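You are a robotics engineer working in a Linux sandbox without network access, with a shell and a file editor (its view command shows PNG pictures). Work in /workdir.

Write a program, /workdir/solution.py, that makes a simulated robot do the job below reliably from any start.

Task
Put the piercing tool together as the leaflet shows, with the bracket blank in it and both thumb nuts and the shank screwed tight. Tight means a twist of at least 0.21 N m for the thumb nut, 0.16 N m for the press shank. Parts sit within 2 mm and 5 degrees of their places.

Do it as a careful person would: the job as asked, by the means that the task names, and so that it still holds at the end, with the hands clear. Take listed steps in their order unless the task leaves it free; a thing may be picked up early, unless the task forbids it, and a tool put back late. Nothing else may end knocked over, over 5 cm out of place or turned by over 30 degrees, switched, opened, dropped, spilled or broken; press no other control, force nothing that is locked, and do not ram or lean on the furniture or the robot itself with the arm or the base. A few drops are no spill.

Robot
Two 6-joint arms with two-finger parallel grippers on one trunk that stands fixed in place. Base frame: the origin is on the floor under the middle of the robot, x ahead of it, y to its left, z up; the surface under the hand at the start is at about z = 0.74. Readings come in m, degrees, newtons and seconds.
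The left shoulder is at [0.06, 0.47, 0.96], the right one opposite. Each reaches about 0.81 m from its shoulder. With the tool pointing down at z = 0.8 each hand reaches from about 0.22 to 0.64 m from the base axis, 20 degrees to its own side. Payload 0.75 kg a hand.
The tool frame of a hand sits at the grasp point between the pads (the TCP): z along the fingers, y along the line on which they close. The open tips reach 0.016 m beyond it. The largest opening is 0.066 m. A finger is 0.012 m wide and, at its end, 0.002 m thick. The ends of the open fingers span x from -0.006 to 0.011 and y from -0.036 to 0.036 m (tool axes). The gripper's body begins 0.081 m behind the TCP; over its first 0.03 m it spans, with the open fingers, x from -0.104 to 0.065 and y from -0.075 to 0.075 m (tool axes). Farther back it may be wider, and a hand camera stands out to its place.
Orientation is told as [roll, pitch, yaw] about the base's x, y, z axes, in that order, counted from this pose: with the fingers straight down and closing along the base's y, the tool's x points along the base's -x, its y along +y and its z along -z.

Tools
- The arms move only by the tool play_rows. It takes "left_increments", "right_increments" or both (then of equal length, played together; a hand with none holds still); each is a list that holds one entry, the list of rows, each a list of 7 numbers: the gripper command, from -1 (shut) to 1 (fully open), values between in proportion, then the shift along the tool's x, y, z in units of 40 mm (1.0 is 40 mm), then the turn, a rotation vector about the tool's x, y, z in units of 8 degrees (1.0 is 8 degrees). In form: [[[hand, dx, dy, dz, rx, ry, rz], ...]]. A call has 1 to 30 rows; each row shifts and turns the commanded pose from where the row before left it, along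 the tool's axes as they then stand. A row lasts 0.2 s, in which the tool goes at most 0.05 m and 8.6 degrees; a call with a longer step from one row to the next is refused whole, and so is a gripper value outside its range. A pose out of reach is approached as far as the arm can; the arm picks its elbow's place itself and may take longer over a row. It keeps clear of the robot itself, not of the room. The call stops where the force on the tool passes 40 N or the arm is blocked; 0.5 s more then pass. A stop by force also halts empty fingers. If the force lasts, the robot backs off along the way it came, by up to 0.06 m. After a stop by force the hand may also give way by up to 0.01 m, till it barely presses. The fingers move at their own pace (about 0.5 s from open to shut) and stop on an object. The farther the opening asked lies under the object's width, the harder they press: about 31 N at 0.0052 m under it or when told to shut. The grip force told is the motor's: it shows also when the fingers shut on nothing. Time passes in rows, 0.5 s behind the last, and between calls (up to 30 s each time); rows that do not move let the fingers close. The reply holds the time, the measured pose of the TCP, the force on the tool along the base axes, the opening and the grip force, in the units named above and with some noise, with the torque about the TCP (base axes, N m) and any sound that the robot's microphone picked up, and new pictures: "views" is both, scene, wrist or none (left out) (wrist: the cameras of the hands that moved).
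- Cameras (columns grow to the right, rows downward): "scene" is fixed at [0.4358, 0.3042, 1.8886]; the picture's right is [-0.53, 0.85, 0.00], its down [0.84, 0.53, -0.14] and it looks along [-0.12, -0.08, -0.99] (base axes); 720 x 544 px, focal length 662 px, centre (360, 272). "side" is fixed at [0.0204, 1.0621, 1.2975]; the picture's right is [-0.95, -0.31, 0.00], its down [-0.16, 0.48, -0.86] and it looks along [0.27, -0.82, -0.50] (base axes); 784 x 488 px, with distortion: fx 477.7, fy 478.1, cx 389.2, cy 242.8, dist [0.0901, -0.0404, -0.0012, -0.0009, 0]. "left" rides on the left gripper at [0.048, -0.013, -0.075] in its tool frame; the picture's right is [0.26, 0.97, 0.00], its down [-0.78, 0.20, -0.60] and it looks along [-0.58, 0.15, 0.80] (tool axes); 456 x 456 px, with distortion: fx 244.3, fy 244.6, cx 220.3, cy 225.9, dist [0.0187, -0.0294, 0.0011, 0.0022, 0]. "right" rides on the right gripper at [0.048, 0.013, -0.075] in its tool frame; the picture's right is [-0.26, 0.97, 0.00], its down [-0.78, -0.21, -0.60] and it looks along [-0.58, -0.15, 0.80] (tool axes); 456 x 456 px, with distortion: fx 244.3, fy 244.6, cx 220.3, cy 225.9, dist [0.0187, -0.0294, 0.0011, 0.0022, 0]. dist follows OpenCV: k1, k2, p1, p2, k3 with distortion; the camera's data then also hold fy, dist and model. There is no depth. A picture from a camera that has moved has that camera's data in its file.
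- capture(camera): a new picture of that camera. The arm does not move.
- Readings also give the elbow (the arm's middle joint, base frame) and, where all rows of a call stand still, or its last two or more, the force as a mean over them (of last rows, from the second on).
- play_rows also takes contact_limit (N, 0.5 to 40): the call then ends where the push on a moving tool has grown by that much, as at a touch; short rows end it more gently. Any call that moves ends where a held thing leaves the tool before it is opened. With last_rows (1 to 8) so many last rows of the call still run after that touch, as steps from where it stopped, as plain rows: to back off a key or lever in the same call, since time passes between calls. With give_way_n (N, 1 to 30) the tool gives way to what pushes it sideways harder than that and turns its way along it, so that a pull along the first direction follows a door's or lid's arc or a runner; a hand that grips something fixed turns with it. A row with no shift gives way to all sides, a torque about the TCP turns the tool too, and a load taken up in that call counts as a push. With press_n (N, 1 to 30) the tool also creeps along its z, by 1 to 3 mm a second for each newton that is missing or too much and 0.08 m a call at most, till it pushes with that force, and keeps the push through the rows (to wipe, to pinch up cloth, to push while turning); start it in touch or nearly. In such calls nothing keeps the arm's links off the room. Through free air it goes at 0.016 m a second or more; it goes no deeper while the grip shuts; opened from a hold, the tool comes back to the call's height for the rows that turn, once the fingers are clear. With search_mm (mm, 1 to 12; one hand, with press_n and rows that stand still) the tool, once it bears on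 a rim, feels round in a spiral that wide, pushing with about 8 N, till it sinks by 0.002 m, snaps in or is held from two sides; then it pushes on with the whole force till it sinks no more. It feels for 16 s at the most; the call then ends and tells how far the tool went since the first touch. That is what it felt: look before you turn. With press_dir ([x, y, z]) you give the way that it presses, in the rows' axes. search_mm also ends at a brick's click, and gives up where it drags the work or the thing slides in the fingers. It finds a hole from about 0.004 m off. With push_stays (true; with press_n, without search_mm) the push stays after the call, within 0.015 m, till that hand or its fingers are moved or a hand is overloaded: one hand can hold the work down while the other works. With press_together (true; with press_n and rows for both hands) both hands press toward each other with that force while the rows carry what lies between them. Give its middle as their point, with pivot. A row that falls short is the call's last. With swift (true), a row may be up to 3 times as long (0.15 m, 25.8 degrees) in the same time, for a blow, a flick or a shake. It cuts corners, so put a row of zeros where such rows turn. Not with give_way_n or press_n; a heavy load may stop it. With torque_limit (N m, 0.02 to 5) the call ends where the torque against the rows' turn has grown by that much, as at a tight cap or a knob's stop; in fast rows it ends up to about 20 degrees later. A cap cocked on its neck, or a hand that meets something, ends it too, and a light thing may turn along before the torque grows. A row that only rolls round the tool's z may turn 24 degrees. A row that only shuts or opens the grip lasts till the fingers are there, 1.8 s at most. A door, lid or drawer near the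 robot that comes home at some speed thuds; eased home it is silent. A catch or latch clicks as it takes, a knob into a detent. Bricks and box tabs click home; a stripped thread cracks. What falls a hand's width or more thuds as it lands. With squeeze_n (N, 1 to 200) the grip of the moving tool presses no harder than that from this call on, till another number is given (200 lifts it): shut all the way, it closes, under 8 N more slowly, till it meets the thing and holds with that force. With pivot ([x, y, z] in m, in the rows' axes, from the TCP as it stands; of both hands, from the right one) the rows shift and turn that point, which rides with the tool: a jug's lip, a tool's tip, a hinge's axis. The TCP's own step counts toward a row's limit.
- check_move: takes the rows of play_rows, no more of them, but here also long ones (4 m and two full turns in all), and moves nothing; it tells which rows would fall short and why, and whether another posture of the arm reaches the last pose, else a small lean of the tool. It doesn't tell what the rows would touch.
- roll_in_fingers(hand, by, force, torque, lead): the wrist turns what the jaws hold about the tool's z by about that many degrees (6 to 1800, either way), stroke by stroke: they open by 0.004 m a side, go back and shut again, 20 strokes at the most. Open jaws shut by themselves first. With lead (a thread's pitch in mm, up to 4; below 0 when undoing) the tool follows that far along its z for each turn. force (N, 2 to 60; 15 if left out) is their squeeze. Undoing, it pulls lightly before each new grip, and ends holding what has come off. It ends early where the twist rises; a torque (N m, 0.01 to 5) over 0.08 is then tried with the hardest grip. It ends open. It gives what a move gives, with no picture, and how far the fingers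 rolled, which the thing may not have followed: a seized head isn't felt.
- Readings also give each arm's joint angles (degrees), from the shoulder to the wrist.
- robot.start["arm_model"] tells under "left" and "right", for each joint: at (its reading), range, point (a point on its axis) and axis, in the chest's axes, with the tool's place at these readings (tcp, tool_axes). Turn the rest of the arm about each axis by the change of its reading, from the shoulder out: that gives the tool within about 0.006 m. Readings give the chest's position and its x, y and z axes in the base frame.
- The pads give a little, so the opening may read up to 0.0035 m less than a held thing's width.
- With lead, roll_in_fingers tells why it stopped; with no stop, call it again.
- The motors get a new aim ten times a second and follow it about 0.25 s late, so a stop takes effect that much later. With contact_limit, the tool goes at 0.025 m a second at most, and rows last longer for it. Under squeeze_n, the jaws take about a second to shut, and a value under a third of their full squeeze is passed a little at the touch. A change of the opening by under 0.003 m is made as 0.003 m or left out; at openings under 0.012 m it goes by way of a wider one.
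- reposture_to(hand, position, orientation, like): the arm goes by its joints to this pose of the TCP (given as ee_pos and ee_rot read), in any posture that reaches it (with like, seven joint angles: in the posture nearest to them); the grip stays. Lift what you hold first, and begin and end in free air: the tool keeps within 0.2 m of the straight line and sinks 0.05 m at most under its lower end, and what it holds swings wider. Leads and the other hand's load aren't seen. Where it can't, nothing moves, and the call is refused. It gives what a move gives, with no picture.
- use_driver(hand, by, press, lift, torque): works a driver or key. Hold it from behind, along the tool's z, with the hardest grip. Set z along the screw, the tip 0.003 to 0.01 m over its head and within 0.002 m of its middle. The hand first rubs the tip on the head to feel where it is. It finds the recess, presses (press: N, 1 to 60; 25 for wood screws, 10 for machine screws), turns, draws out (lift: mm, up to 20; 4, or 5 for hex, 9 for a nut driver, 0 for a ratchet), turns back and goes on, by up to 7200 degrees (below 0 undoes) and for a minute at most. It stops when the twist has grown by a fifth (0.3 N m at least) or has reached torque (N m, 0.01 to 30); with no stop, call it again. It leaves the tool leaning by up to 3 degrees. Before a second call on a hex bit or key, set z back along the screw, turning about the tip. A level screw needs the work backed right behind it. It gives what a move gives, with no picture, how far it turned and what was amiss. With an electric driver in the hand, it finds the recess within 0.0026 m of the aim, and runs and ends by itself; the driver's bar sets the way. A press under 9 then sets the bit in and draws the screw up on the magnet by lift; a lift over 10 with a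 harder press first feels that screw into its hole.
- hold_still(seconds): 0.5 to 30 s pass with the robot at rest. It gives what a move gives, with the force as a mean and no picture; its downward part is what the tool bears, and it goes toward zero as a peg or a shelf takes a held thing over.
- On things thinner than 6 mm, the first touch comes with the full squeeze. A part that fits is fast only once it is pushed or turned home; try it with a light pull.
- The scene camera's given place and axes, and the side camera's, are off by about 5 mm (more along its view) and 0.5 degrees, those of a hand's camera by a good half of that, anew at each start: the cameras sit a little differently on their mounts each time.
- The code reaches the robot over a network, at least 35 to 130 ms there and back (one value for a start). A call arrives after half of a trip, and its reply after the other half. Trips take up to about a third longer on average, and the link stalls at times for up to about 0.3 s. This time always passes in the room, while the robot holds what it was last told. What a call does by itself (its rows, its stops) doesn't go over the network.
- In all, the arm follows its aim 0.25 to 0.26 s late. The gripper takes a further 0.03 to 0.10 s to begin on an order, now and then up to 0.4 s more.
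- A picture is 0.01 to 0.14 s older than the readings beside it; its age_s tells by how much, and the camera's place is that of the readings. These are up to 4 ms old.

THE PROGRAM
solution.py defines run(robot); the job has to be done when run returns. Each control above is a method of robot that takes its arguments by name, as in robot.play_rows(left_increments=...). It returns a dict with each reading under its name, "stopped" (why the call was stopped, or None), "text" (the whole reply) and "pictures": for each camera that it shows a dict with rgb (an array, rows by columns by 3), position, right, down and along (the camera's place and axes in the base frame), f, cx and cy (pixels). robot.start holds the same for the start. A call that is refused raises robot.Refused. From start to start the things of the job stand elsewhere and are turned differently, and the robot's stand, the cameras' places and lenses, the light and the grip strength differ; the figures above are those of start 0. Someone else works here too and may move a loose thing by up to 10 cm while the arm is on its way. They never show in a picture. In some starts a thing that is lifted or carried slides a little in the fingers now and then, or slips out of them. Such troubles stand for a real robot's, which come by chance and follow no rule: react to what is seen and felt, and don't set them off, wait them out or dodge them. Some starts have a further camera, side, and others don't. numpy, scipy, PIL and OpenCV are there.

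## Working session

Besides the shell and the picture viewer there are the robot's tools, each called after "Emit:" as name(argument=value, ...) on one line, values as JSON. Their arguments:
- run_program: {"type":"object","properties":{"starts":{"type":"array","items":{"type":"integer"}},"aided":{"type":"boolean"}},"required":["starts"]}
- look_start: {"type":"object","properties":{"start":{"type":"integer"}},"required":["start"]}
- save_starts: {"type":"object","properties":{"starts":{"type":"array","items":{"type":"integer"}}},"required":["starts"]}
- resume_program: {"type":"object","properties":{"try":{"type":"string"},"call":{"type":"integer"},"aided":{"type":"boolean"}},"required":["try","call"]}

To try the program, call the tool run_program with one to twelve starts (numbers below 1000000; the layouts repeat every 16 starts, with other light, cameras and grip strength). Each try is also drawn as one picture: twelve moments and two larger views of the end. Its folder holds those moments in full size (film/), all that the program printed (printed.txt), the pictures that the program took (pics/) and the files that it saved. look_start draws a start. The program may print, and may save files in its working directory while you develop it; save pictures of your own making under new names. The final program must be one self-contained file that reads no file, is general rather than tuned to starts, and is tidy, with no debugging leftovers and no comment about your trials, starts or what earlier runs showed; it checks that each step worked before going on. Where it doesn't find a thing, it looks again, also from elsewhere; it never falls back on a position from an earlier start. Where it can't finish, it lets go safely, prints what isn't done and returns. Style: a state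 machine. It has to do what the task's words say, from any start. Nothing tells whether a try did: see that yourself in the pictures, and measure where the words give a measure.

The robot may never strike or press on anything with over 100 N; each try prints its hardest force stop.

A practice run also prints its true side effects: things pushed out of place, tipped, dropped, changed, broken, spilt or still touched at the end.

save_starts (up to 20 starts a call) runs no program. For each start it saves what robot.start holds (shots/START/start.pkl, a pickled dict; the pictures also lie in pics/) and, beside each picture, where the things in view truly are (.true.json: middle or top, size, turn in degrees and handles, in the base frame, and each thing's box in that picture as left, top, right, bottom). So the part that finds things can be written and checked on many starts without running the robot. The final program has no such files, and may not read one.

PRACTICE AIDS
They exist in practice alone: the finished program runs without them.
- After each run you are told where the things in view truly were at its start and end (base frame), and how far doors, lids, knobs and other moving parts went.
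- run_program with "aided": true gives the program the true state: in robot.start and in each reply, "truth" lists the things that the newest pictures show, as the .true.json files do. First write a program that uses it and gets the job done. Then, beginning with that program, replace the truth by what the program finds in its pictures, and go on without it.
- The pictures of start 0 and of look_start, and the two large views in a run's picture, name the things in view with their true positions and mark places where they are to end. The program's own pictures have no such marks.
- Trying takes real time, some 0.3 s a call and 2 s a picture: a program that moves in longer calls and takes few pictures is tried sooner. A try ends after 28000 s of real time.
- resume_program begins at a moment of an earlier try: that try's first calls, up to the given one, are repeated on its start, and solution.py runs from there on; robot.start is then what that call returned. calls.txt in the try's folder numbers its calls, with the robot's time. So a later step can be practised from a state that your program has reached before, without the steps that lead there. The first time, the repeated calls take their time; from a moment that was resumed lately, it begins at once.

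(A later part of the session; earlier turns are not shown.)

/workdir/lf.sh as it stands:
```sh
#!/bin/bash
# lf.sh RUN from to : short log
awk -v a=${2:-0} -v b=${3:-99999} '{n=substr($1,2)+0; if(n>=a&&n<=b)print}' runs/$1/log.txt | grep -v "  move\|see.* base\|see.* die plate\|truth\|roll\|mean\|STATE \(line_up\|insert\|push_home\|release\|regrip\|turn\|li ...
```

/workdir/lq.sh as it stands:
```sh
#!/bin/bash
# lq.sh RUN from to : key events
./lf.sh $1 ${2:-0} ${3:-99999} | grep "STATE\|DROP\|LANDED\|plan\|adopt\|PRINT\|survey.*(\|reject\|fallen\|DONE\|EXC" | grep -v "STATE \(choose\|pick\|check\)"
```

Emit:
run_program(starts=[114,119,120,121,122,123,124,125,126,127])

```text
start 114: the program ran to its end; ended at 1330 s after 965 calls; force stops 0; side effects: none; picture: runs/054_start114/film.png
truly, at the start (base frame, m): die plate middle [0.396, 0.257, 0.759], turned -103.0 degrees; bracket blank middle [0.517, 0.356, 0.75], turned -88.0 degrees; punch plate middle [0.704, 0.329, 0.745], turned 135.0 degrees; top plate middle [0.598, -0.355, 0.753], turned -25.0 degrees; die bush middle [0.616, -0.102, 0.747], turned 147.0 degrees; brass spacer middle [0.362, 0.002, 0.75], turned 46.0 degrees; die spring middle [0.525, 0.209, 0.759], turned -124.0 degrees; piercing punch middle [0.412, 0.052, 0.745], turned 74.0 degrees; die bush middle [0.352, 0.078, 0.747], turned -61.0 degrees; brass spacer middle [0.633, 0.214, 0.75], turned 27.0 degrees; die spring middle [0.618, 0.116, 0.759], turned -122.0 degrees; piercing punch middle [0.392, -0.176, 0.745], turned 103.0 degrees; thumb nut middle [0.444, -0.29, 0.747], turned -12.0 degrees; thumb nut middle [0.45, 0.121, 0.747], turned -177.0 degrees; press shank middle [0.396, -0.093, 0.753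], turned 56.0 degrees
truly, at the end (base frame, m): die plate middle [0.536, 0.006, 0.777], turned 90.0 degrees; bracket blank middle [0.517, 0.356, 0.75], turned -88.0 degrees; punch plate middle [0.704, 0.329, 0.745], turned 135.0 degrees; top plate middle [0.598, -0.355, 0.753], turned -25.0 degrees; die bush middle [0.616, -0.102, 0.747], turned 147.0 degrees; brass spacer middle [0.362, 0.002, 0.75], turned 46.0 degrees; die spring middle [0.525, 0.209, 0.759], turned -124.0 degrees; piercing punch middle [0.412, 0.052, 0.745], turned 74.0 degrees; die bush middle [0.442, -0.025, 0.747], turned -131.0 degrees; brass spacer middle [0.633, 0.214, 0.75], turned 27.0 degrees; die spring middle [0.618, 0.116, 0.759], turned -122.0 degrees; piercing punch middle [0.392, -0.176, 0.745], turned 103.0 degrees; thumb nut middle [0.444, -0.29, 0.747], turned -12.0 degrees; thumb nut middle [0.45, 0.121, 0.747], turned -177.0 degrees; press shank middle [0.396, -0.093, 0.753], turned 56.0 degrees
[114] Trouble: the die bush cannot be brought to its seat as it is held
[233] Trouble: the right arm fell short
[405] Trouble: the die bush has turned in the fingers
[516] Trouble: the right arm fell short
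[615] Trouble: the right arm fell short
[740] Trouble: the right arm fell short
[947] Trouble: the die bush on the right does not go in
[965] Not done: die bush on the right, die bush on the left, bracket blank, 
end report die bush on the right calls 965 t 1330 cpu 61

start 119: the program ran to its end; ended at 2018 s after 1434 calls; force stops 0; side effects: none; picture: runs/054_start119/film.png
truly, at the start (base frame, m): die plate middle [0.459, 0.454, 0.759], turned 13.0 degrees; bracket blank middle [0.471, 0.624, 0.75], turned -68.0 degrees; punch plate middle [0.687, 0.543, 0.745], turned -115.0 degrees; top plate middle [0.691, -0.191, 0.753], turned 74.0 degrees; die bush middle [0.284, 0.478, 0.747], turned 89.0 degrees; brass spacer middle [0.419, 0.211, 0.75], turned -65.0 degrees; die spring middle [0.579, 0.224, 0.759], turned -134.0 degrees; piercing punch middle [0.32, 0.121, 0.745], turned 70.0 degrees; die bush middle [0.615, 0.374, 0.747], turned 108.0 degrees; brass spacer middle [0.357, 0.281, 0.75], turned -25.0 degrees; die spring middle [0.58, 0.141, 0.759], turned 148.0 degrees; piercing punch middle [0.593, 0.073, 0.745], turned 126.0 degrees; thumb nut middle [0.473, -0.198, 0.747], turned 80.0 degrees; thumb nut middle [0.308, 0.019, 0.747], turned -99.0 degrees; press shank middle [0.383, 0.082, 0.753], turned 74.0 degrees; leaflet middle [0.719, 0.147, 0.883], turned -91.0 degrees
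truly, at the end (base frame, m): die plate middle [0.486, 0.155, 0.777], turned 90.0 degrees; bracket blank middle [0.485, 0.155, 0.782], turned -89.0 degrees; punch plate middle [0.486, 0.154, 0.821], turned 90.0 degrees; top plate middle [0.485, 0.154, 0.839], turned -90.0 degrees; die bush middle [0.486, 0.195, 0.765], turned 170.0 degrees; brass spacer middle [0.485, 0.238, 0.768], turned -51.0 degrees; die spring middle [0.485, 0.07, 0.797], turned -23.0 degrees; piercing punch middle [0.485, 0.196, 0.812], turned 91.0 degrees; die bush middle [0.486, 0.113, 0.765], turned 169.0 degrees; brass spacer middle [0.486, 0.071, 0.768], turned 156.0 degrees; die spring middle [0.486, 0.238, 0.797], turned 160.0 degrees; piercing punch middle [0.485, 0.113, 0.812], turned 76.0 degrees; thumb nut middle [0.485, 0.239, 0.848], turned -46.0 degrees; thumb nut middle [0.485, 0.071, 0.848], turned 149.0 degrees; press shank middle [0.485, 0.154, 0.863], turned 13.0 degrees
[215] Trouble: stopped in row 7 (left hand): the held thing left the tool; t
[715] Trouble: the fingers miss the thumb nut
[1164] Trouble: stopped in row 4 (left hand): the held thing left the tool; t
[1434] The piercing tool is together, with the nuts and the shank tight.
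end report ALL calls 1434 t 2018 cpu 135

start 120: the program ran to its end; ended at 2673 s after 1662 calls; force stops 0; side effects: none; picture: runs/054_start120/film.png
truly, at the start (base frame, m): die plate middle [0.289, 0.289, 0.759], turned 82.0 degrees; bracket blank middle [0.366, 0.445, 0.75], turned 168.0 degrees; punch plate middle [0.514, 0.378, 0.745], turned -75.0 degrees; top plate middle [0.617, -0.261, 0.753], turned 31.0 degrees; die bush middle [0.527, 0.248, 0.747], turned -102.0 degrees; brass spacer middle [0.259, 0.147, 0.75], turned -173.0 degrees; die spring middle [0.247, 0.454, 0.759], turned -144.0 degrees; piercing punch middle [0.49, 0.056, 0.745], turned 162.0 degrees; die bush middle [0.546, 0.023, 0.747], turned 97.0 degrees; brass spacer middle [0.375, 0.279, 0.75], turned -105.0 degrees; die spring middle [0.624, 0.444, 0.759], turned 118.0 degrees; piercing punch middle [0.293, 0.077, 0.745], turned -57.0 degrees; thumb nut middle [0.545, 0.15, 0.747], turned 170.0 degrees; thumb nut middle [0.416, -0.356, 0.747], turned -58.0 degrees; press shank middle [0.412, -0.255, 0.753], turned -47.0 degrees; leaflet middle [0.665, 0.129, 0.883], turned -92.0 degrees
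truly, at the end (base frame, m): die plate middle [0.435, 0.104, 0.777], turned -90.0 degrees; bracket blank middle [0.436, 0.105, 0.782], turned -90.0 degrees; punch plate middle [0.436, 0.104, 0.821], turned -90.0 degrees; top plate middle [0.435, 0.104, 0.839], turned 90.0 degrees; die bush middle [0.436, 0.063, 0.765], turned 93.0 degrees; brass spacer middle [0.435, 0.188, 0.768], turned 12.0 degrees; die spring middle [0.435, 0.188, 0.797], turned 35.0 degrees; piercing punch middle [0.436, 0.146, 0.812], turned 81.0 degrees; die bush middle [0.435, 0.146, 0.765], turned 63.0 degrees; brass spacer middle [0.435, 0.02, 0.768], turned 155.0 degrees; die spring middle [0.435, 0.02, 0.797], turned -152.0 degrees; piercing punch middle [0.435, 0.064, 0.812], turned 80.0 degrees; thumb nut middle [0.435, 0.189, 0.848], turned -19.0 degrees; thumb nut middle [0.435, 0.021, 0.848], turned 166.0 degrees; press shank middle [0.435, 0.104, 0.863], turned 9.0 degrees
[174] Trouble: the die bush has turned in the fingers
[701] Trouble: stopped in row 4 (left hand): the held thing left the tool; t
[873] Trouble: stopped in row 7 (left hand): the held thing left the tool; t
[1662] The piercing tool is together, with the nuts and the shank tight.
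end report ALL calls 1662 t 2673 cpu 186

start 121: the program ran to its end; ended at 2106 s after 1423 calls; force stops 0; side effects: none; picture: runs/054_start121/film.png
truly, at the start (base frame, m): die plate middle [0.267, -0.016, 0.759], turned -94.0 degrees; bracket blank middle [0.375, 0.532, 0.75], turned -13.0 degrees; punch plate middle [0.457, 0.372, 0.745], turned -163.0 degrees; top plate middle [0.497, -0.042, 0.753], turned -103.0 degrees; die bush middle [0.387, -0.04, 0.747], turned -1.0 degrees; brass spacer middle [0.344, -0.057, 0.75], turned 93.0 degrees; die spring middle [0.424, 0.282, 0.759], turned 134.0 degrees; piercing punch middle [0.587, -0.169, 0.745], turned -74.0 degrees; die bush middle [0.463, 0.459, 0.747], turned -76.0 degrees; brass spacer middle [0.301, 0.23, 0.75], turned 16.0 degrees; die spring middle [0.509, 0.258, 0.759], turned 116.0 degrees; piercing punch middle [0.323, 0.126, 0.745], turned -166.0 degrees; thumb nut middle [0.438, -0.21, 0.747], turned -170.0 degrees; thumb nut middle [0.332, -0.187, 0.747], turned -101.0 degrees; press shank middle [0.685, -0.217, 0.753], turned -66.0 degrees; leaflet middle [0.664, 0.105, 0.883], turned -90.0 degrees
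truly, at the end (base frame, m): die plate middle [0.436, 0.105, 0.777], turned -90.0 degrees; bracket blank middle [0.436, 0.104, 0.782], turned -90.0 degrees; punch plate middle [0.435, 0.104, 0.821], turned -90.0 degrees; top plate middle [0.435, 0.105, 0.839], turned 90.0 degrees; die bush middle [0.435, 0.146, 0.765], turned -78.0 degrees; brass spacer middle [0.435, 0.189, 0.768], turned 66.0 degrees; die spring middle [0.435, 0.19, 0.797], turned 44.0 degrees; piercing punch middle [0.435, 0.064, 0.812], turned 99.0 degrees; die bush middle [0.435, 0.064, 0.765], turned -166.0 degrees; brass spacer middle [0.434, 0.021, 0.768], turned -174.0 degrees; die spring middle [0.435, 0.022, 0.797], turned -125.0 degrees; piercing punch middle [0.435, 0.146, 0.812], turned 81.0 degrees; thumb nut middle [0.435, 0.189, 0.848], turned 131.0 degrees; thumb nut middle [0.435, 0.021, 0.848], turned -52.0 degrees; press shank middle [0.435, 0.105, 0.862], turned 171.0 degrees
[1423] The piercing tool is together, with the nuts and the shank tight.
end report ALL calls 1423 t 2106 cpu 119

start 122: the program ran to its end; ended at 1901 s after 1319 calls; force stops 0; side effects: none; picture: runs/054_start122/film.png
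truly, at the start (base frame, m): die plate middle [0.222, 0.321, 0.759], turned -104.0 degrees; bracket blank middle [0.459, 0.438, 0.75], turned -172.0 degrees; punch plate middle [0.389, 0.271, 0.745], turned -174.0 degrees; top plate middle [0.552, -0.322, 0.753], turned -104.0 degrees; die bush middle [0.418, 0.33, 0.747], turned -6.0 degrees; brass spacer middle [0.224, 0.052, 0.75], turned -176.0 degrees; die spring middle [0.315, 0.532, 0.759], turned -137.0 degrees; piercing punch middle [0.452, -0.183, 0.745], turned 62.0 degrees; die bush middle [0.27, 0.189, 0.747], turned 131.0 degrees; brass spacer middle [0.225, 0.551, 0.75], turned 146.0 degrees; die spring middle [0.291, 0.336, 0.759], turned -67.0 degrees; piercing punch middle [0.294, -0.163, 0.745], turned -13.0 degrees; thumb nut middle [0.263, -0.317, 0.747], turned 144.0 degrees; thumb nut middle [0.23, -0.087, 0.747], turned -137.0 degrees; press shank middle [0.442, -0.35, 0.753], turned 133.0 degrees; leaflet middle [0.586, 0.047, 0.883], turned -89.0 degrees
truly, at the end (base frame, m): die plate middle [0.385, 0.054, 0.777], turned 90.0 degrees; bracket blank middle [0.385, 0.054, 0.782], turned -90.0 degrees; punch plate middle [0.386, 0.054, 0.821], turned -90.0 degrees; top plate middle [0.386, 0.056, 0.839], turned -90.0 degrees; die bush middle [0.385, 0.013, 0.765], turned -62.0 degrees; brass spacer middle [0.385, -0.029, 0.768], turned -68.0 degrees; die spring middle [0.385, 0.138, 0.797], turned 22.0 degrees; piercing punch middle [0.385, 0.096, 0.812], turned -143.0 degrees; die bush middle [0.386, 0.095, 0.765], turned -80.0 degrees; brass spacer middle [0.385, 0.138, 0.768], turned -50.0 degrees; die spring middle [0.386, -0.029, 0.797], turned 98.0 degrees; piercing punch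 middle [0.385, 0.014, 0.812], turned 100.0 degrees; thumb nut middle [0.385, -0.029, 0.848], turned 152.0 degrees; thumb nut middle [0.385, 0.139, 0.848], turned -47.0 degrees; press shank middle [0.386, 0.056, 0.863], turned 94.0 degrees
[512] Trouble: stopped in row 4 (right hand): the held thing left the tool; 
[1319] The piercing tool is together, with the nuts and the shank tight.
end report ALL calls 1319 t 1901 cpu 102

start 123: the program ran to its end; ended at 1891 s after 1421 calls; force stops 0; side effects: none; picture: runs/054_start123/film.png
truly, at the start (base frame, m): die plate middle [0.354, 0.383, 0.759], turned 85.0 degrees; bracket blank middle [0.346, 0.558, 0.75], turned 20.0 degrees; punch plate middle [0.559, 0.385, 0.745], turned 62.0 degrees; top plate middle [0.638, -0.258, 0.753], turned 128.0 degrees; die bush middle [0.435, 0.302, 0.747], turned -76.0 degrees; brass spacer middle [0.609, 0.073, 0.75], turned -166.0 degrees; die spring middle [0.301, 0.1, 0.759], turned 126.0 degrees; piercing punch middle [0.367, 0.099, 0.745], turned 134.0 degrees; die bush middle [0.605, 0.128, 0.747], turned 6.0 degrees; brass spacer middle [0.324, 0.185, 0.75], turned -12.0 degrees; die spring middle [0.427, 0.432, 0.759], turned 114.0 degrees; piercing punch middle [0.409, 0.023, 0.745], turned -156.0 degrees; thumb nut middle [0.379, 0.278, 0.747], turned 33.0 degrees; thumb nut middle [0.403, -0.041, 0.747], turned -172.0 degrees; press shank middle [0.346, -0.043, 0.753], turned 104.0 degrees
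truly, at the end (base frame, m): die plate middle [0.485, 0.154, 0.777], turned -90.0 degrees; bracket blank middle [0.486, 0.155, 0.782], turned -90.0 degrees; punch plate middle [0.486, 0.154, 0.821], turned 90.0 degrees; top plate middle [0.486, 0.155, 0.839], turned -90.0 degrees; die bush middle [0.485, 0.113, 0.765], turned 118.0 degrees; brass spacer middle [0.486, 0.239, 0.768], turned -100.0 degrees; die spring middle [0.486, 0.071, 0.797], turned 20.0 degrees; piercing punch middle [0.486, 0.196, 0.812], turned 97.0 degrees; die bush middle [0.485, 0.196, 0.765], turned -81.0 degrees; brass spacer middle [0.486, 0.071, 0.768], turned 156.0 degrees; die spring middle [0.485, 0.239, 0.797], turned 113.0 degrees; piercing punch middle [0.486, 0.113, 0.812], turned 98.0 degrees; thumb nut middle [0.485, 0.071, 0.848], turned 94.0 degrees; thumb nut middle [0.485, 0.239, 0.848], turned 178.0 degrees; press shank middle [0.486, 0.155, 0.863], turned 157.0 degrees
[1421] The piercing tool is together, with the nuts and the shank tight.
end report ALL calls 1421 t 1891 cpu 111

start 124: the program ran to its end; ended at 2457 s after 1567 calls; force stops 0; side effects: none; picture: runs/054_start124/film.png
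truly, at the start (base frame, m): die plate middle [0.249, 0.217, 0.759], turned -47.0 degrees; bracket blank middle [0.247, 0.405, 0.75], turned 86.0 degrees; punch plate middle [0.546, 0.506, 0.745], turned 91.0 degrees; top plate middle [0.566, -0.219, 0.753], turned 40.0 degrees; die bush middle [0.311, 0.389, 0.747], turned -44.0 degrees; brass spacer middle [0.444, 0.56, 0.75], turned 101.0 degrees; die spring middle [0.459, 0.427, 0.759], turned 16.0 degrees; piercing punch middle [0.276, -0.125, 0.745], turned -115.0 degrees; die bush middle [0.214, 0.601, 0.747], turned 149.0 degrees; brass spacer middle [0.394, 0.406, 0.75], turned -11.0 degrees; die spring middle [0.362, 0.333, 0.759], turned 165.0 degrees; piercing punch middle [0.416, -0.055, 0.745], turned 159.0 degrees; thumb nut middle [0.425, -0.237, 0.747], turned 107.0 degrees; thumb nut middle [0.317, -0.052, 0.747], turned 27.0 degrees; press shank middle [0.306, -0.183, 0.753], turned 77.0 degrees; leaflet middle [0.586, 0.119, 0.883], turned -80.0 degrees
truly, at the end (base frame, m): die plate middle [0.386, 0.154, 0.777], turned 90.0 degrees; bracket blank middle [0.386, 0.154, 0.782], turned -90.0 degrees; punch plate middle [0.385, 0.154, 0.821], turned -90.0 degrees; top plate middle [0.386, 0.155, 0.839], turned -90.0 degrees; die bush middle [0.386, 0.113, 0.765], turned -118.0 degrees; brass spacer middle [0.386, 0.071, 0.768], turned -78.0 degrees; die spring middle [0.386, 0.071, 0.797], turned 67.0 degrees; piercing punch middle [0.385, 0.113, 0.812], turned 112.0 degrees; die bush middle [0.385, 0.196, 0.765], turned 62.0 degrees; brass spacer middle [0.385, 0.238, 0.768], turned -175.0 degrees; die spring middle [0.386, 0.239, 0.797], turned 66.0 degrees; piercing punch middle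 [0.385, 0.196, 0.812], turned -174.0 degrees; thumb nut middle [0.385, 0.239, 0.848], turned 71.0 degrees; thumb nut middle [0.385, 0.071, 0.848], turned -35.0 degrees; press shank middle [0.386, 0.155, 0.863], turned -21.0 degrees
[202] Trouble: the left arm fell short
[211] Trouble: the left arm fell short
[437] Trouble: stopped in row 6 (left hand): the held thing left the tool; t
[572] Trouble: stopped in row 4 (right hand): the held thing left the tool; 
[1040] Trouble: stopped in row 9 (right hand): the held thing left the tool; 
[1070] Trouble: stopped in row 20 (right hand): the held thing left the tool;
[1567] The piercing tool is together, with the nuts and the shank tight.
end report ALL calls 1567 t 2457 cpu 187

start 125: the program ran to its end; ended at 1857 s after 1310 calls; force stops 0; side effects: none; picture: runs/054_start125/film.png
truly, at the start (base frame, m): die plate middle [0.262, 0.121, 0.759], turned 100.0 degrees; bracket blank middle [0.252, 0.488, 0.75], turned -98.0 degrees; punch plate middle [0.491, 0.32, 0.745], turned -89.0 degrees; top plate middle [0.496, -0.344, 0.753], turned 91.0 degrees; die bush middle [0.298, 0.322, 0.747], turned 89.0 degrees; brass spacer middle [0.394, 0.304, 0.75], turned -100.0 degrees; die spring middle [0.431, 0.243, 0.759], turned 9.0 degrees; piercing punch middle [0.479, -0.143, 0.745], turned -169.0 degrees; die bush middle [0.22, 0.252, 0.747], turned -112.0 degrees; brass spacer middle [0.468, 0.061, 0.75], turned -70.0 degrees; die spring middle [0.341, 0.215, 0.759], turned -8.0 degrees; piercing punch middle [0.326, -0.316, 0.745], turned 23.0 degrees; thumb nut middle [0.29, -0.106, 0.747], turned -50.0 degrees; thumb nut middle [0.323, -0.253, 0.747], turned -176.0 degrees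; press shank middle [0.482, -0.048, 0.753], turned 124.0 degrees; leaflet middle [0.616, 0.052, 0.883], turned -89.0 degrees
truly, at the end (base frame, m): die plate middle [0.386, 0.054, 0.777], turned -90.0 degrees; bracket blank middle [0.386, 0.054, 0.782], turned -90.0 degrees; punch plate middle [0.385, 0.055, 0.821], turned -90.0 degrees; top plate middle [0.386, 0.055, 0.839], turned -90.0 degrees; die bush middle [0.385, 0.013, 0.765], turned 29.0 degrees; brass spacer middle [0.385, -0.03, 0.768], turned 6.0 degrees; die spring middle [0.384, -0.029, 0.797], turned -37.0 degrees; piercing punch middle [0.385, 0.096, 0.812], turned 127.0 degrees; die bush middle [0.385, 0.095, 0.765], turned 160.0 degrees; brass spacer middle [0.385, 0.139, 0.768], turned -114.0 degrees; die spring middle [0.385, 0.139, 0.797], turned -81.0 degrees; piercing punch middle [0.386, 0.014, 0.812], turned 89.0 degrees; thumb nut middle [0.385, -0.029, 0.848], turned -23.0 degrees; thumb nut middle [0.385, 0.139, 0.848], turned 132.0 degrees; press shank middle [0.386, 0.055, 0.863], turned 151.0 degrees
[1310] The piercing tool is together, with the nuts and the shank tight.
end report ALL calls 1310 t 1857 cpu 86

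start 126: the program ran to its end; ended at 1998 s after 1387 calls; force stops 0; side effects: none; picture: runs/054_start126/film.png
truly, at the start (base frame, m): die plate middle [0.29, 0.267, 0.759], turned -67.0 degrees; bracket blank middle [0.302, 0.414, 0.75], turned -30.0 degrees; punch plate middle [0.541, 0.346, 0.745], turned 78.0 degrees; top plate middle [0.62, -0.348, 0.753], turned 70.0 degrees; die bush middle [0.51, -0.026, 0.747], turned -164.0 degrees; brass spacer middle [0.518, 0.092, 0.75], turned -130.0 degrees; die spring middle [0.408, 0.166, 0.759], turned -165.0 degrees; piercing punch middle [0.474, -0.357, 0.745], turned -103.0 degrees; die bush middle [0.265, -0.011, 0.747], turned 38.0 degrees; brass spacer middle [0.45, 0.348, 0.75], turned -52.0 degrees; die spring middle [0.624, 0.269, 0.759], turned -129.0 degrees; piercing punch middle [0.338, -0.011, 0.745], turned 150.0 degrees; thumb nut middle [0.519, -0.138, 0.747], turned 17.0 degrees; thumb nut middle [0.321, -0.201, 0.747], turned -164.0 degrees; press shank middle [0.255, -0.132, 0.753], turned -140.0 degrees; leaflet middle [0.666, -0.015, 0.883], turned -92.0 degrees
truly, at the end (base frame, m): die plate middle [0.435, 0.005, 0.777], turned 90.0 degrees; bracket blank middle [0.435, 0.005, 0.782], turned -90.0 degrees; punch plate middle [0.436, 0.005, 0.821], turned -90.0 degrees; top plate middle [0.436, 0.006, 0.839], turned 90.0 degrees; die bush middle [0.436, 0.045, 0.765], turned -149.0 degrees; brass spacer middle [0.435, -0.08, 0.768], turned -69.0 degrees; die spring middle [0.435, 0.089, 0.797], turned -46.0 degrees; piercing punch middle [0.435, -0.037, 0.812], turned 82.0 degrees; die bush middle [0.436, -0.037, 0.765], turned -57.0 degrees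; brass spacer middle [0.435, 0.088, 0.768], turned 122.0 degrees; die spring middle [0.435, -0.079, 0.797], turned -66.0 degrees; piercing punch middle [0.435, 0.046, 0.812], turned 81.0 degrees; thumb nut middle [0.435, -0.079, 0.848], turned -51.0 degrees; thumb nut middle [0.435, 0.089, 0.848], turned 148.0 degrees; press shank middle [0.436, 0.006, 0.863], turned 33.0 degrees
[245] Trouble: the brass spacer is not seen in the fingers
[1387] The piercing tool is together, with the nuts and the shank tight.
end report ALL calls 1387 t 1998 cpu 88

start 127: the program ran to its end; ended at 1869 s after 1303 calls; force stops 0; side effects: none; picture: runs/054_start127/film.png
truly, at the start (base frame, m): die plate middle [0.445, 0.282, 0.759], turned -14.0 degrees; bracket blank middle [0.314, 0.532, 0.75], turned -51.0 degrees; punch plate middle [0.529, 0.516, 0.745], turned -120.0 degrees; top plate middle [0.501, -0.291, 0.753], turned -124.0 degrees; die bush middle [0.353, 0.111, 0.747], turned 179.0 degrees; brass spacer middle [0.341, 0.317, 0.75], turned -116.0 degrees; die spring middle [0.575, 0.33, 0.759], turned 171.0 degrees; piercing punch middle [0.25, -0.028, 0.745], turned -68.0 degrees; die bush middle [0.364, 0.425, 0.747], turned 49.0 degrees; brass spacer middle [0.341, 0.197, 0.75], turned 128.0 degrees; die spring middle [0.248, 0.11, 0.759], turned 63.0 degrees; piercing punch middle [0.374, -0.226, 0.745], turned 165.0 degrees; thumb nut middle [0.696, -0.215, 0.747], turned 99.0 degrees; thumb nut middle [0.262, -0.242, 0.747], turned -81.0 degrees; press shank middle [0.345, -0.349, 0.753], turned -155.0 degrees; leaflet middle [0.613, 0.046, 0.883], turned -90.0 degrees
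truly, at the end (base frame, m): die plate middle [0.436, 0.104, 0.777], turned 90.0 degrees; bracket blank middle [0.436, 0.105, 0.782], turned -90.0 degrees; punch plate middle [0.436, 0.104, 0.821], turned 90.0 degrees; top plate middle [0.436, 0.104, 0.839], turned -90.0 degrees; die bush middle [0.435, 0.063, 0.765], turned 88.0 degrees; brass spacer middle [0.436, 0.189, 0.768], turned 94.0 degrees; die spring middle [0.435, 0.021, 0.797], turned -84.0 degrees; piercing punch middle [0.436, 0.146, 0.812], turned 99.0 degrees; die bush middle [0.436, 0.146, 0.765], turned 153.0 degrees; brass spacer middle [0.435, 0.021, 0.768], turned -82.0 degrees; die spring middle [0.435, 0.189, 0.797], turned -114.0 degrees; piercing punch middle [0.435, 0.063, 0.812], turned 97.0 degrees; thumb nut middle [0.435, 0.189, 0.848], turned 87.0 degrees; thumb nut middle [0.435, 0.021, 0.848], turned -88.0 degrees; press shank middle [0.436, 0.104, 0.863], turned 154.0 degrees
[1303] The piercing tool is together, with the nuts and the shank tight.
end report ALL calls 1303 t 1869 cpu 86
```

```bash
cd /workdir && ./lq.sh 054_start114 60 965 | grep -v "STATE \(take\b\|lift\|bring\|line_up\|insert\|back_off\)" | cut -c1-150 | head -120
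```

```text
[99] DONE die plate tries 1 misses 1 strokes 0 [ 0.5 -0.5 0. ] tilt 0.1
[103] plan die bush(349,85) right lean 20 cost 8.0 stop None
[103] plan die bush(612,-98) right lean 26 cost 11.4 stop None
[114] PRINT Trouble: the die bush cannot be brought to its seat as it is held
[114] STATE recover die bush on the right
[119] STATE set_down die bush on the right
[134] plan die bush(350,89) right lean 20 cost 7.7 stop None
[134] plan die bush(612,-98) right lean 26 cost 10.8 stop None
[233] PRINT Trouble: the right arm fell short
[233] STATE recover die bush on the right
[237] STATE set_down die bush on the right
[251] plan die bush(436,-22) right lean 20 cost 7.6 stop None
[251] plan die bush(612,-98) right lean 26 cost 11.3 stop None
[405] PRINT Trouble: the die bush has turned in the fingers
[405] STATE recover die bush on the right
[410] STATE set_down die bush on the right
[425] plan die bush(436,-23) right lean 20 cost 8.1 stop None
[425] plan die bush(612,-98) right lean 26 cost 12.3 stop None
[516] PRINT Trouble: the right arm fell short
[516] STATE recover die bush on the right
[520] STATE set_down die bush on the right
[535] plan die bush(436,-24) right lean 20 cost 8.1 stop None
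[535] plan die bush(612,-98) right lean 26 cost 12.2 stop None
[615] PRINT Trouble: the right arm fell short
[615] STATE recover die bush on the right
[619] STATE set_down die bush on the right
[633] plan die bush(437,-24) right lean 20 cost 8.0 stop None
[633] plan die bush(612,-98) right lean 26 cost 12.1 stop None
[740] PRINT Trouble: the right arm fell short
[740] STATE recover die bush on the right
[744] STATE set_down die bush on the right
[758] plan die bush(436,-24) right lean 20 cost 8.0 stop None
[758] plan die bush(612,-98) right lean 26 cost 12.0 stop None
[947] PRINT Trouble: the die bush on the right does not go in
[947] STATE recover die bush on the right
[952] STATE set_down die bush on the right
[962] STATE give_up die bush on the right
[962] STATE finish die bush on the right
[965] STATE report die bush on the right
[965] PRINT Not done: die bush on the right, die bush on the left, bracket blank, brass spacer on the right, brass spacer on the l
```

```bash
cd /workdir && cat src/s65_plan.py
```

```text
# ------------------------------------------------------------------ planning how a part gets to its seat

LOOK_RISE, HOVER = 45 * MM, 8 * MM
COST_OF_A_STOP, STEEPEST = 4.0, 56 * DEG


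def spins(kind, upright):
    """The turns about its own axis that leave a part as it is, and its y axis level."""
    angles = np.arange(0, 360, 15) if kind.round and upright else [0] if kind.period > np.pi else [0, 180]
    return np.array([pose(rot_z(angle * DEG)) for angle in angles])


def skewed(tools, point, angle):
    """The tool poses, turned about the vertical through that point of theirs."""
    turned = pose(rot_z(angle)) @ tools
    turned[..., :3, 3] += (tools - turned)[..., :3, :] @ [*point, 1]
    return turned


def posture_costs(side, tools, rise, payload=0.0):
    """What it costs the arm to be at the tool poses and to rise from there."""
    q = joints_for(side, tools)
    cost = strain(q) + strain(joints_for(side, raised(tools, rise)))
    cost += 3 * np.clip(shoulder_load(q, payload) - LIFTING_LIMIT + 0.7, 0, None) ** 2
    slant = np.arccos(np.clip(-tools[..., 2, 2], -1, 1))
    cost += (slant / (32 * DEG)) ** 2 + (np.maximum(slant - STEEPEST, 0) / (1.5 * DEG)) ** 2
    return np.where(slant > STEEPEST + 8 * DEG, np.inf, cost)


def holding_costs(side, tools, rise, payload, obstacles, opening, least=0.5 * MM):
    cost = posture_costs(side, tools, rise, payload)
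    possible = np.isfinite(cost)
    if possible.any():
        cost[possible] += obstacles.crowding(side, opening, tools[possible], least)
    return cost


def aiming_costs(side, tools):
    """An arm that is stretched out is unsteady, and a camera that looks flat misjudges how far away things are."""
    bend = joints_for(side, tools)[..., 2] - ELBOW_STRAIGHT
    steepness = np.maximum(-tools[..., 2, :3] @ [-0.5, 0, 0.87], 0.3)
    return 0.25 / np.sin(np.clip(bend, 5 * DEG, 90 * DEG)) ** 2 + 0.5 * (1 / steepness ** 2 - 1)


def free_to_turn(side, tools, q, obstacles, opening, least_bend=32 * DEG, most_load=LIFTING_LIMIT):
    """Whether the open hand may pass through each of a round of tool poses, with the joints q, as it turns a screw."""
    points = hand_points(side, opening)[0]
    free = np.minimum(q - LOWEST_JOINTS, HIGHEST_JOINTS - q).min(-1) > 3 * DEG
    free &= (np.abs(q - np.roll(q, 1, -2)).max(-1) < np.pi) & (q[..., 2] > least_bend) & (shoulder_load(q, 0) < most_load)
    if free.any():
        free[free] = obstacles.gaps(carry_all(tools[free], points[points[:, 2] < 0]), 12 * MM).min(1) > 6 * MM
    return free


class Leg:
    """One carry: the hand takes the part, turned by spin, at a grasp of the grip; to its seat, or to a stop (rest, place) on the table."""

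    def __init__(self, thing, hand, spin, skew, grip, grasp, stop, cost):
        self.thing, self.hand, self.spin, self.skew, self.grip, self.grasp = thing, hand, spin, skew, grip, grasp
        self.stop, self.cost = stop, cost
        self.origin = thing.rest, thing.place

    @property
    def tool(self):
        """The tool's pose on the part where that lies."""
        return skewed(self.thing.pose @ self.spin @ self.grasp, self.grip.pad, self.skew)

    @property
    def pivoted(self):
        """Whether the part has turned so far in the fingers that it needs a new grip."""
        return length(between(self.thing.local @ self.grasp, np.eye(4))[3:]) > 12 * DEG

    @property
    def hold(self):
        """The tool's pose on the part when that rests on the table, which lays a pivoted part flat again."""
        return self.grasp if self.pivoted else inverse(self.thing.local)


class Planner:
    """Finds the cheapest way of a loose part to a step's seat, if need be with stops on the table for a new grip.

    The earlier steps are those that are still to be done before this one. A hold is a hand with one grasp.
    """

    def __init__(self, bench, thing, step, failures=(), earlier=()):
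        self.bench, self.thing, self.step, self.kind, self.failures = bench, thing, step, thing.kind, failures
        self.obstacles = bench.obstacles(thing)
        self.later_obstacles = bench.obstacles(thing, earlier) if earlier else self.obstacles

    def table_costs(self, side, tools, grip, obstacles=None):
        return holding_costs(side, tools, LOOK_RISE, self.kind.weight, obstacles or self.obstacles, grip.to_take)

    def _spins(self, rest):
        return spins(self.kind, rest.period == 0)

    def _for_each_hold(self, costs_of, grips=None):
        return np.concatenate([costs_of(side, grip) for side in SIDES for grip in grips or self.kind.grips])

    def seat_costs(self, side, grip, grasps, least_gap=1 * MM):
        """For each grasp and each turn of the part on its seat."""
        step = self.step
        tools = raised(self.bench.seat_of(step) @ spins(self.kind, True) @ grasps[:, None], step.drop)
        rise = step.entry + HOVER - step.drop
        cost = holding_costs(side, tools, rise, self.kind.weight, self.later_obstacles, grip.to_let_go, least_gap)
        entering, possible = raised(tools, step.entry - step.drop), np.isfinite(cost)
        cost += aiming_costs(side, entering)
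        if self.kind is BUSH and possible.any():  # a post stands between the shut fingers
            cost[possible] += self.later_obstacles.crowding(side, grip.width, entering[possible], least_gap)
        along_base = tools[..., :3, 0] @ self.bench.first(BASE).pose[:3, 0]
        if self.kind is BUSH:  # the camera belongs over the die's block, which only the fingers' steeper flank clears
            cost[along_base * step.seat[0, 3] > 0] = np.inf
            cost += (tilt_of(tools) / (12 * DEG)) ** 2
        elif self.kind.round:  # looking along the base, the camera cannot tell how far along it the hand is
            cost += 1.5 * along_base ** 2
        if step.torque:
            q = joints_for(side, tools)
            free = free_to_turn(side, raised(tools, 3.5 * MM - step.drop), q, self.later_obstacles, grip.to_take)
            ahead, behind = (np.cumprod([np.roll(free, way * k, 1) for k in range(1, 9)], 0).sum(0) for way in (1, -1))
            cost += 12 / (1 + ahead) + 60 / (2 + ahead + behind) - 4.6  # short strokes are slow; a short first one may miss the thread
            cost += 4 * (tilt_of(tools) > 1 * DEG) + (q[..., 5] + np.pi) / (2 * np.pi)
        return cost + (tilt_of(tools) / (32 * DEG)) ** 2

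    def _ways_to_take(self):
        """The part's spins as it lies, each also with the hand askew, which the shutting fingers then set right."""
        skews = (0, 14 * DEG, -14 * DEG) if self.thing.rest.period and self.kind.weight < 2 else (0,)
        return [(spin, skew) for skew in skews for spin in self._spins(self.thing.rest)]

    def _taking_costs(self, obstacles, grips=None):
        """For each hold and each way to take the part."""
        def costs_of(side, grip):
            tools = np.stack([skewed(self.thing.pose @ spin @ grip.tools, grip.pad, skew) for spin, skew in ways], 1)
            costs = self.table_costs(side, tools, grip, obstacles) + 3 * (grip is not self.kind.grip)
            costs += [4 * bool(skew) for _, skew in ways]
            for failed in self.failures:
                alike = np.einsum("...ij,ij->...", tools[..., :3, :3], failed[:3, :3]) > 1 + 2 * np.cos(20 * DEG)
                costs += 1.5 * (alike & (np.linalg.norm(tools[..., :3, 3] - failed[:3, 3], axis=-1) < 40 * MM))
            return costs

        ways = self._ways_to_take()
        return self._for_each_hold(costs_of, grips)

    def _stops(self):
        """The rests and places where the part has room on bare table, and what each costs."""
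        clear = cv2.erode((self.bench.top & ~self.bench.unseen).astype(np.uint8), disc(24 * MM)) > 0
        strange = cv2.morphologyEx(self.bench.strange.astype(np.uint8), cv2.MORPH_OPEN, disc(4 * MM))
        clear &= cv2.dilate(strange, disc(14 * MM)) == 0
        spots = [(x, y) for x in np.arange(0.215, 0.56, 0.022) for y in np.arange(-0.2, 0.46, 0.022)]
        stops, costs = [], []
        for rest in [rest for rest in self.kind.rests if np.isfinite(rest.toll)]:
            places = [(x, y, yaw) for x, y in spots for yaw in np.arange(0, rest.period + 1e-9, rest.period / 12 or 1)[:12]]
            points = carry_all(np.array([rest.at(*place) for place in places]), part_points(self.kind.shape)[::2])
            cells = np.round((points[..., :2] - MAP_CORNER) / CELL).astype(int)
            on_table = np.nonzero(clear[cells[..., 0], cells[..., 1]].all(1))[0]
            gaps = self.obstacles.gaps(points[on_table]).min(1) if len(on_table) else []
            for k, gap in zip(on_table, gaps):
                if gap > 6 * MM:
                    stops.append((rest, places[k]))
                    failed = sum(length(tool[:2, 3] - places[k][:2]) < 50 * MM for tool in self.failures)
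                    by_trunk = max(0.0, 0.29 - places[k][0]) / 0.04
                    way = length(self.thing.middle[:2] - places[k][:2]) / 0.3
                    costs.append(COST_OF_A_STOP + rest.toll + 1.5 * (1 - gap / FAR_ENOUGH) ** 2 + by_trunk + failed + way)
        return stops, np.array(costs)

    def _holds_at(self, stops, costs_of):
        """What each hold costs at each of the stops, which have one rest."""
        poses = np.array([rest.at(*place) for rest, place in stops])[:, None] @ self._spins(stops[0][0])
        return self._for_each_hold(lambda side, grip: costs_of(side, poses @ grip.tools[:, None, None], grip).min(2)).T

    def _by_way_of_stops(self, taking, seating, at_once):
        """The costs of finishing from each hold, and the first stop on the best way; None where that goes at once to the seat."""
        stops, stop_costs = self._stops()
        if not stops:
            return at_once, None
        groups = [[stop for stop in stops if stop[0] is rest] for rest in self.kind.rests]
        holds = np.vstack([self._holds_at(group, lambda side, tools, _: posture_costs(side, tools, LOOK_RISE, self.kind.weight))
                           for group in groups if group])
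        checked = set()
        while True:
            finishing, choices = seating, []
            for straight in (seating, at_once):
                leaving = holds + finishing
                through = holds + (leaving.min(1) + stop_costs)[:, None]
                choices.append((np.where(through.min(0) < straight, through.argmin(0), -1), leaving))
                finishing = np.minimum(straight, through.min(0))
            hold, way = (taking + finishing).argmin(), []
            for first_stops, leaving in reversed(choices):
                if first_stops[hold] < 0:
                    break
                way.append(first_stops[hold])
                hold = leaving[way[-1]].argmin()
            if checked.issuperset(way) or np.isinf((taking + finishing).min()):
                return finishing, stops[way[0]] if way else None
            for k in set(way) - checked:
                holds[k] = self._holds_at([stops[k]], functools.partial(self.table_costs, obstacles=self.later_obstacles))[0]
                checked.add(k)

    def way_out(self, leg):
        """A stop that is cheap to reach for the part in the hand; if there is none, the place where it was taken."""
        stops, costs = self._stops()
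        for k, (rest, place) in enumerate(stops):
            costs[k] += posture_costs(leg.hand.side, rest.at(*place) @ self._spins(rest) @ leg.hold, LOOK_RISE, self.kind.weight).min()
        for k in np.argsort(costs)[:200]:
            if np.isfinite(self.stop_pose(leg, stops[k])[0]):
                return stops[k]
        return leg.origin

    def stop_pose(self, leg, stop):
        """What it costs to set down the held part at a stop, and the part's pose there."""
        rest, place = stop
        poses = rest.at(*place) @ self._spins(rest)
        costs = self.table_costs(leg.hand.side, raised(poses @ leg.hold, 3 * MM), leg.grip)
        return costs.min(), poses[costs.argmin()]

    def _cheapest_leg(self, by_way, finishing, stop, grips):
        costs = by_way.min(1) + finishing
        best = costs.argmin()
        if np.isinf(costs[best]):
            return None
        hand, grip, grasp = [(hand, grip, grasp) for hand in self.bench.hands for grip in grips for grasp in grip.tools][best]
        return Leg(self.thing, hand, *self._ways_to_take()[by_way[best].argmin()], grip, grasp, stop, costs[best])

    def _first_leg(self, by_way, early):
        seating = self._for_each_hold(lambda side, grip: self.seat_costs(side, grip, grip.tools).min(1) if grip.fits
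                                      else np.full(len(grip.tools), np.inf))
        taking, finishing, stop = by_way.min(1), seating + (np.inf if early else 0), None
        if (taking + finishing).min() > taking.min() + seating.min() + COST_OF_A_STOP:
            finishing, stop = self._by_way_of_stops(taking, seating, finishing)
        return self._cheapest_leg(by_way, finishing, stop, self.kind.grips)

    def first_leg(self):
        """The first carry of the cheapest way, else a hold by which to slide the part to a better place; None if there is neither."""
        leg = self._first_leg(self._taking_costs(self.obstacles), False)
        if leg is None:
            grips = [self.kind.ends or Press(self.kind.shape, self.thing.rest)]
            return self._cheapest_leg(self._taking_costs(self.obstacles, grips), 100.0, None, grips)
        return leg

    def early_leg(self):
        """A carry to a stop now, if the earlier steps would bar the way to the part where it lies; else None."""
        later = self._taking_costs(self.later_obstacles)
        if later.min() < 2.5:
            return None
        now = self._taking_costs(self.obstacles)
        if later.min() <= now.min() + 1.5:
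            return None
        early, late = self._first_leg(now, True), self._first_leg(later, False)
        return early if early and (late is None or early.cost < late.cost - 1) else None
```

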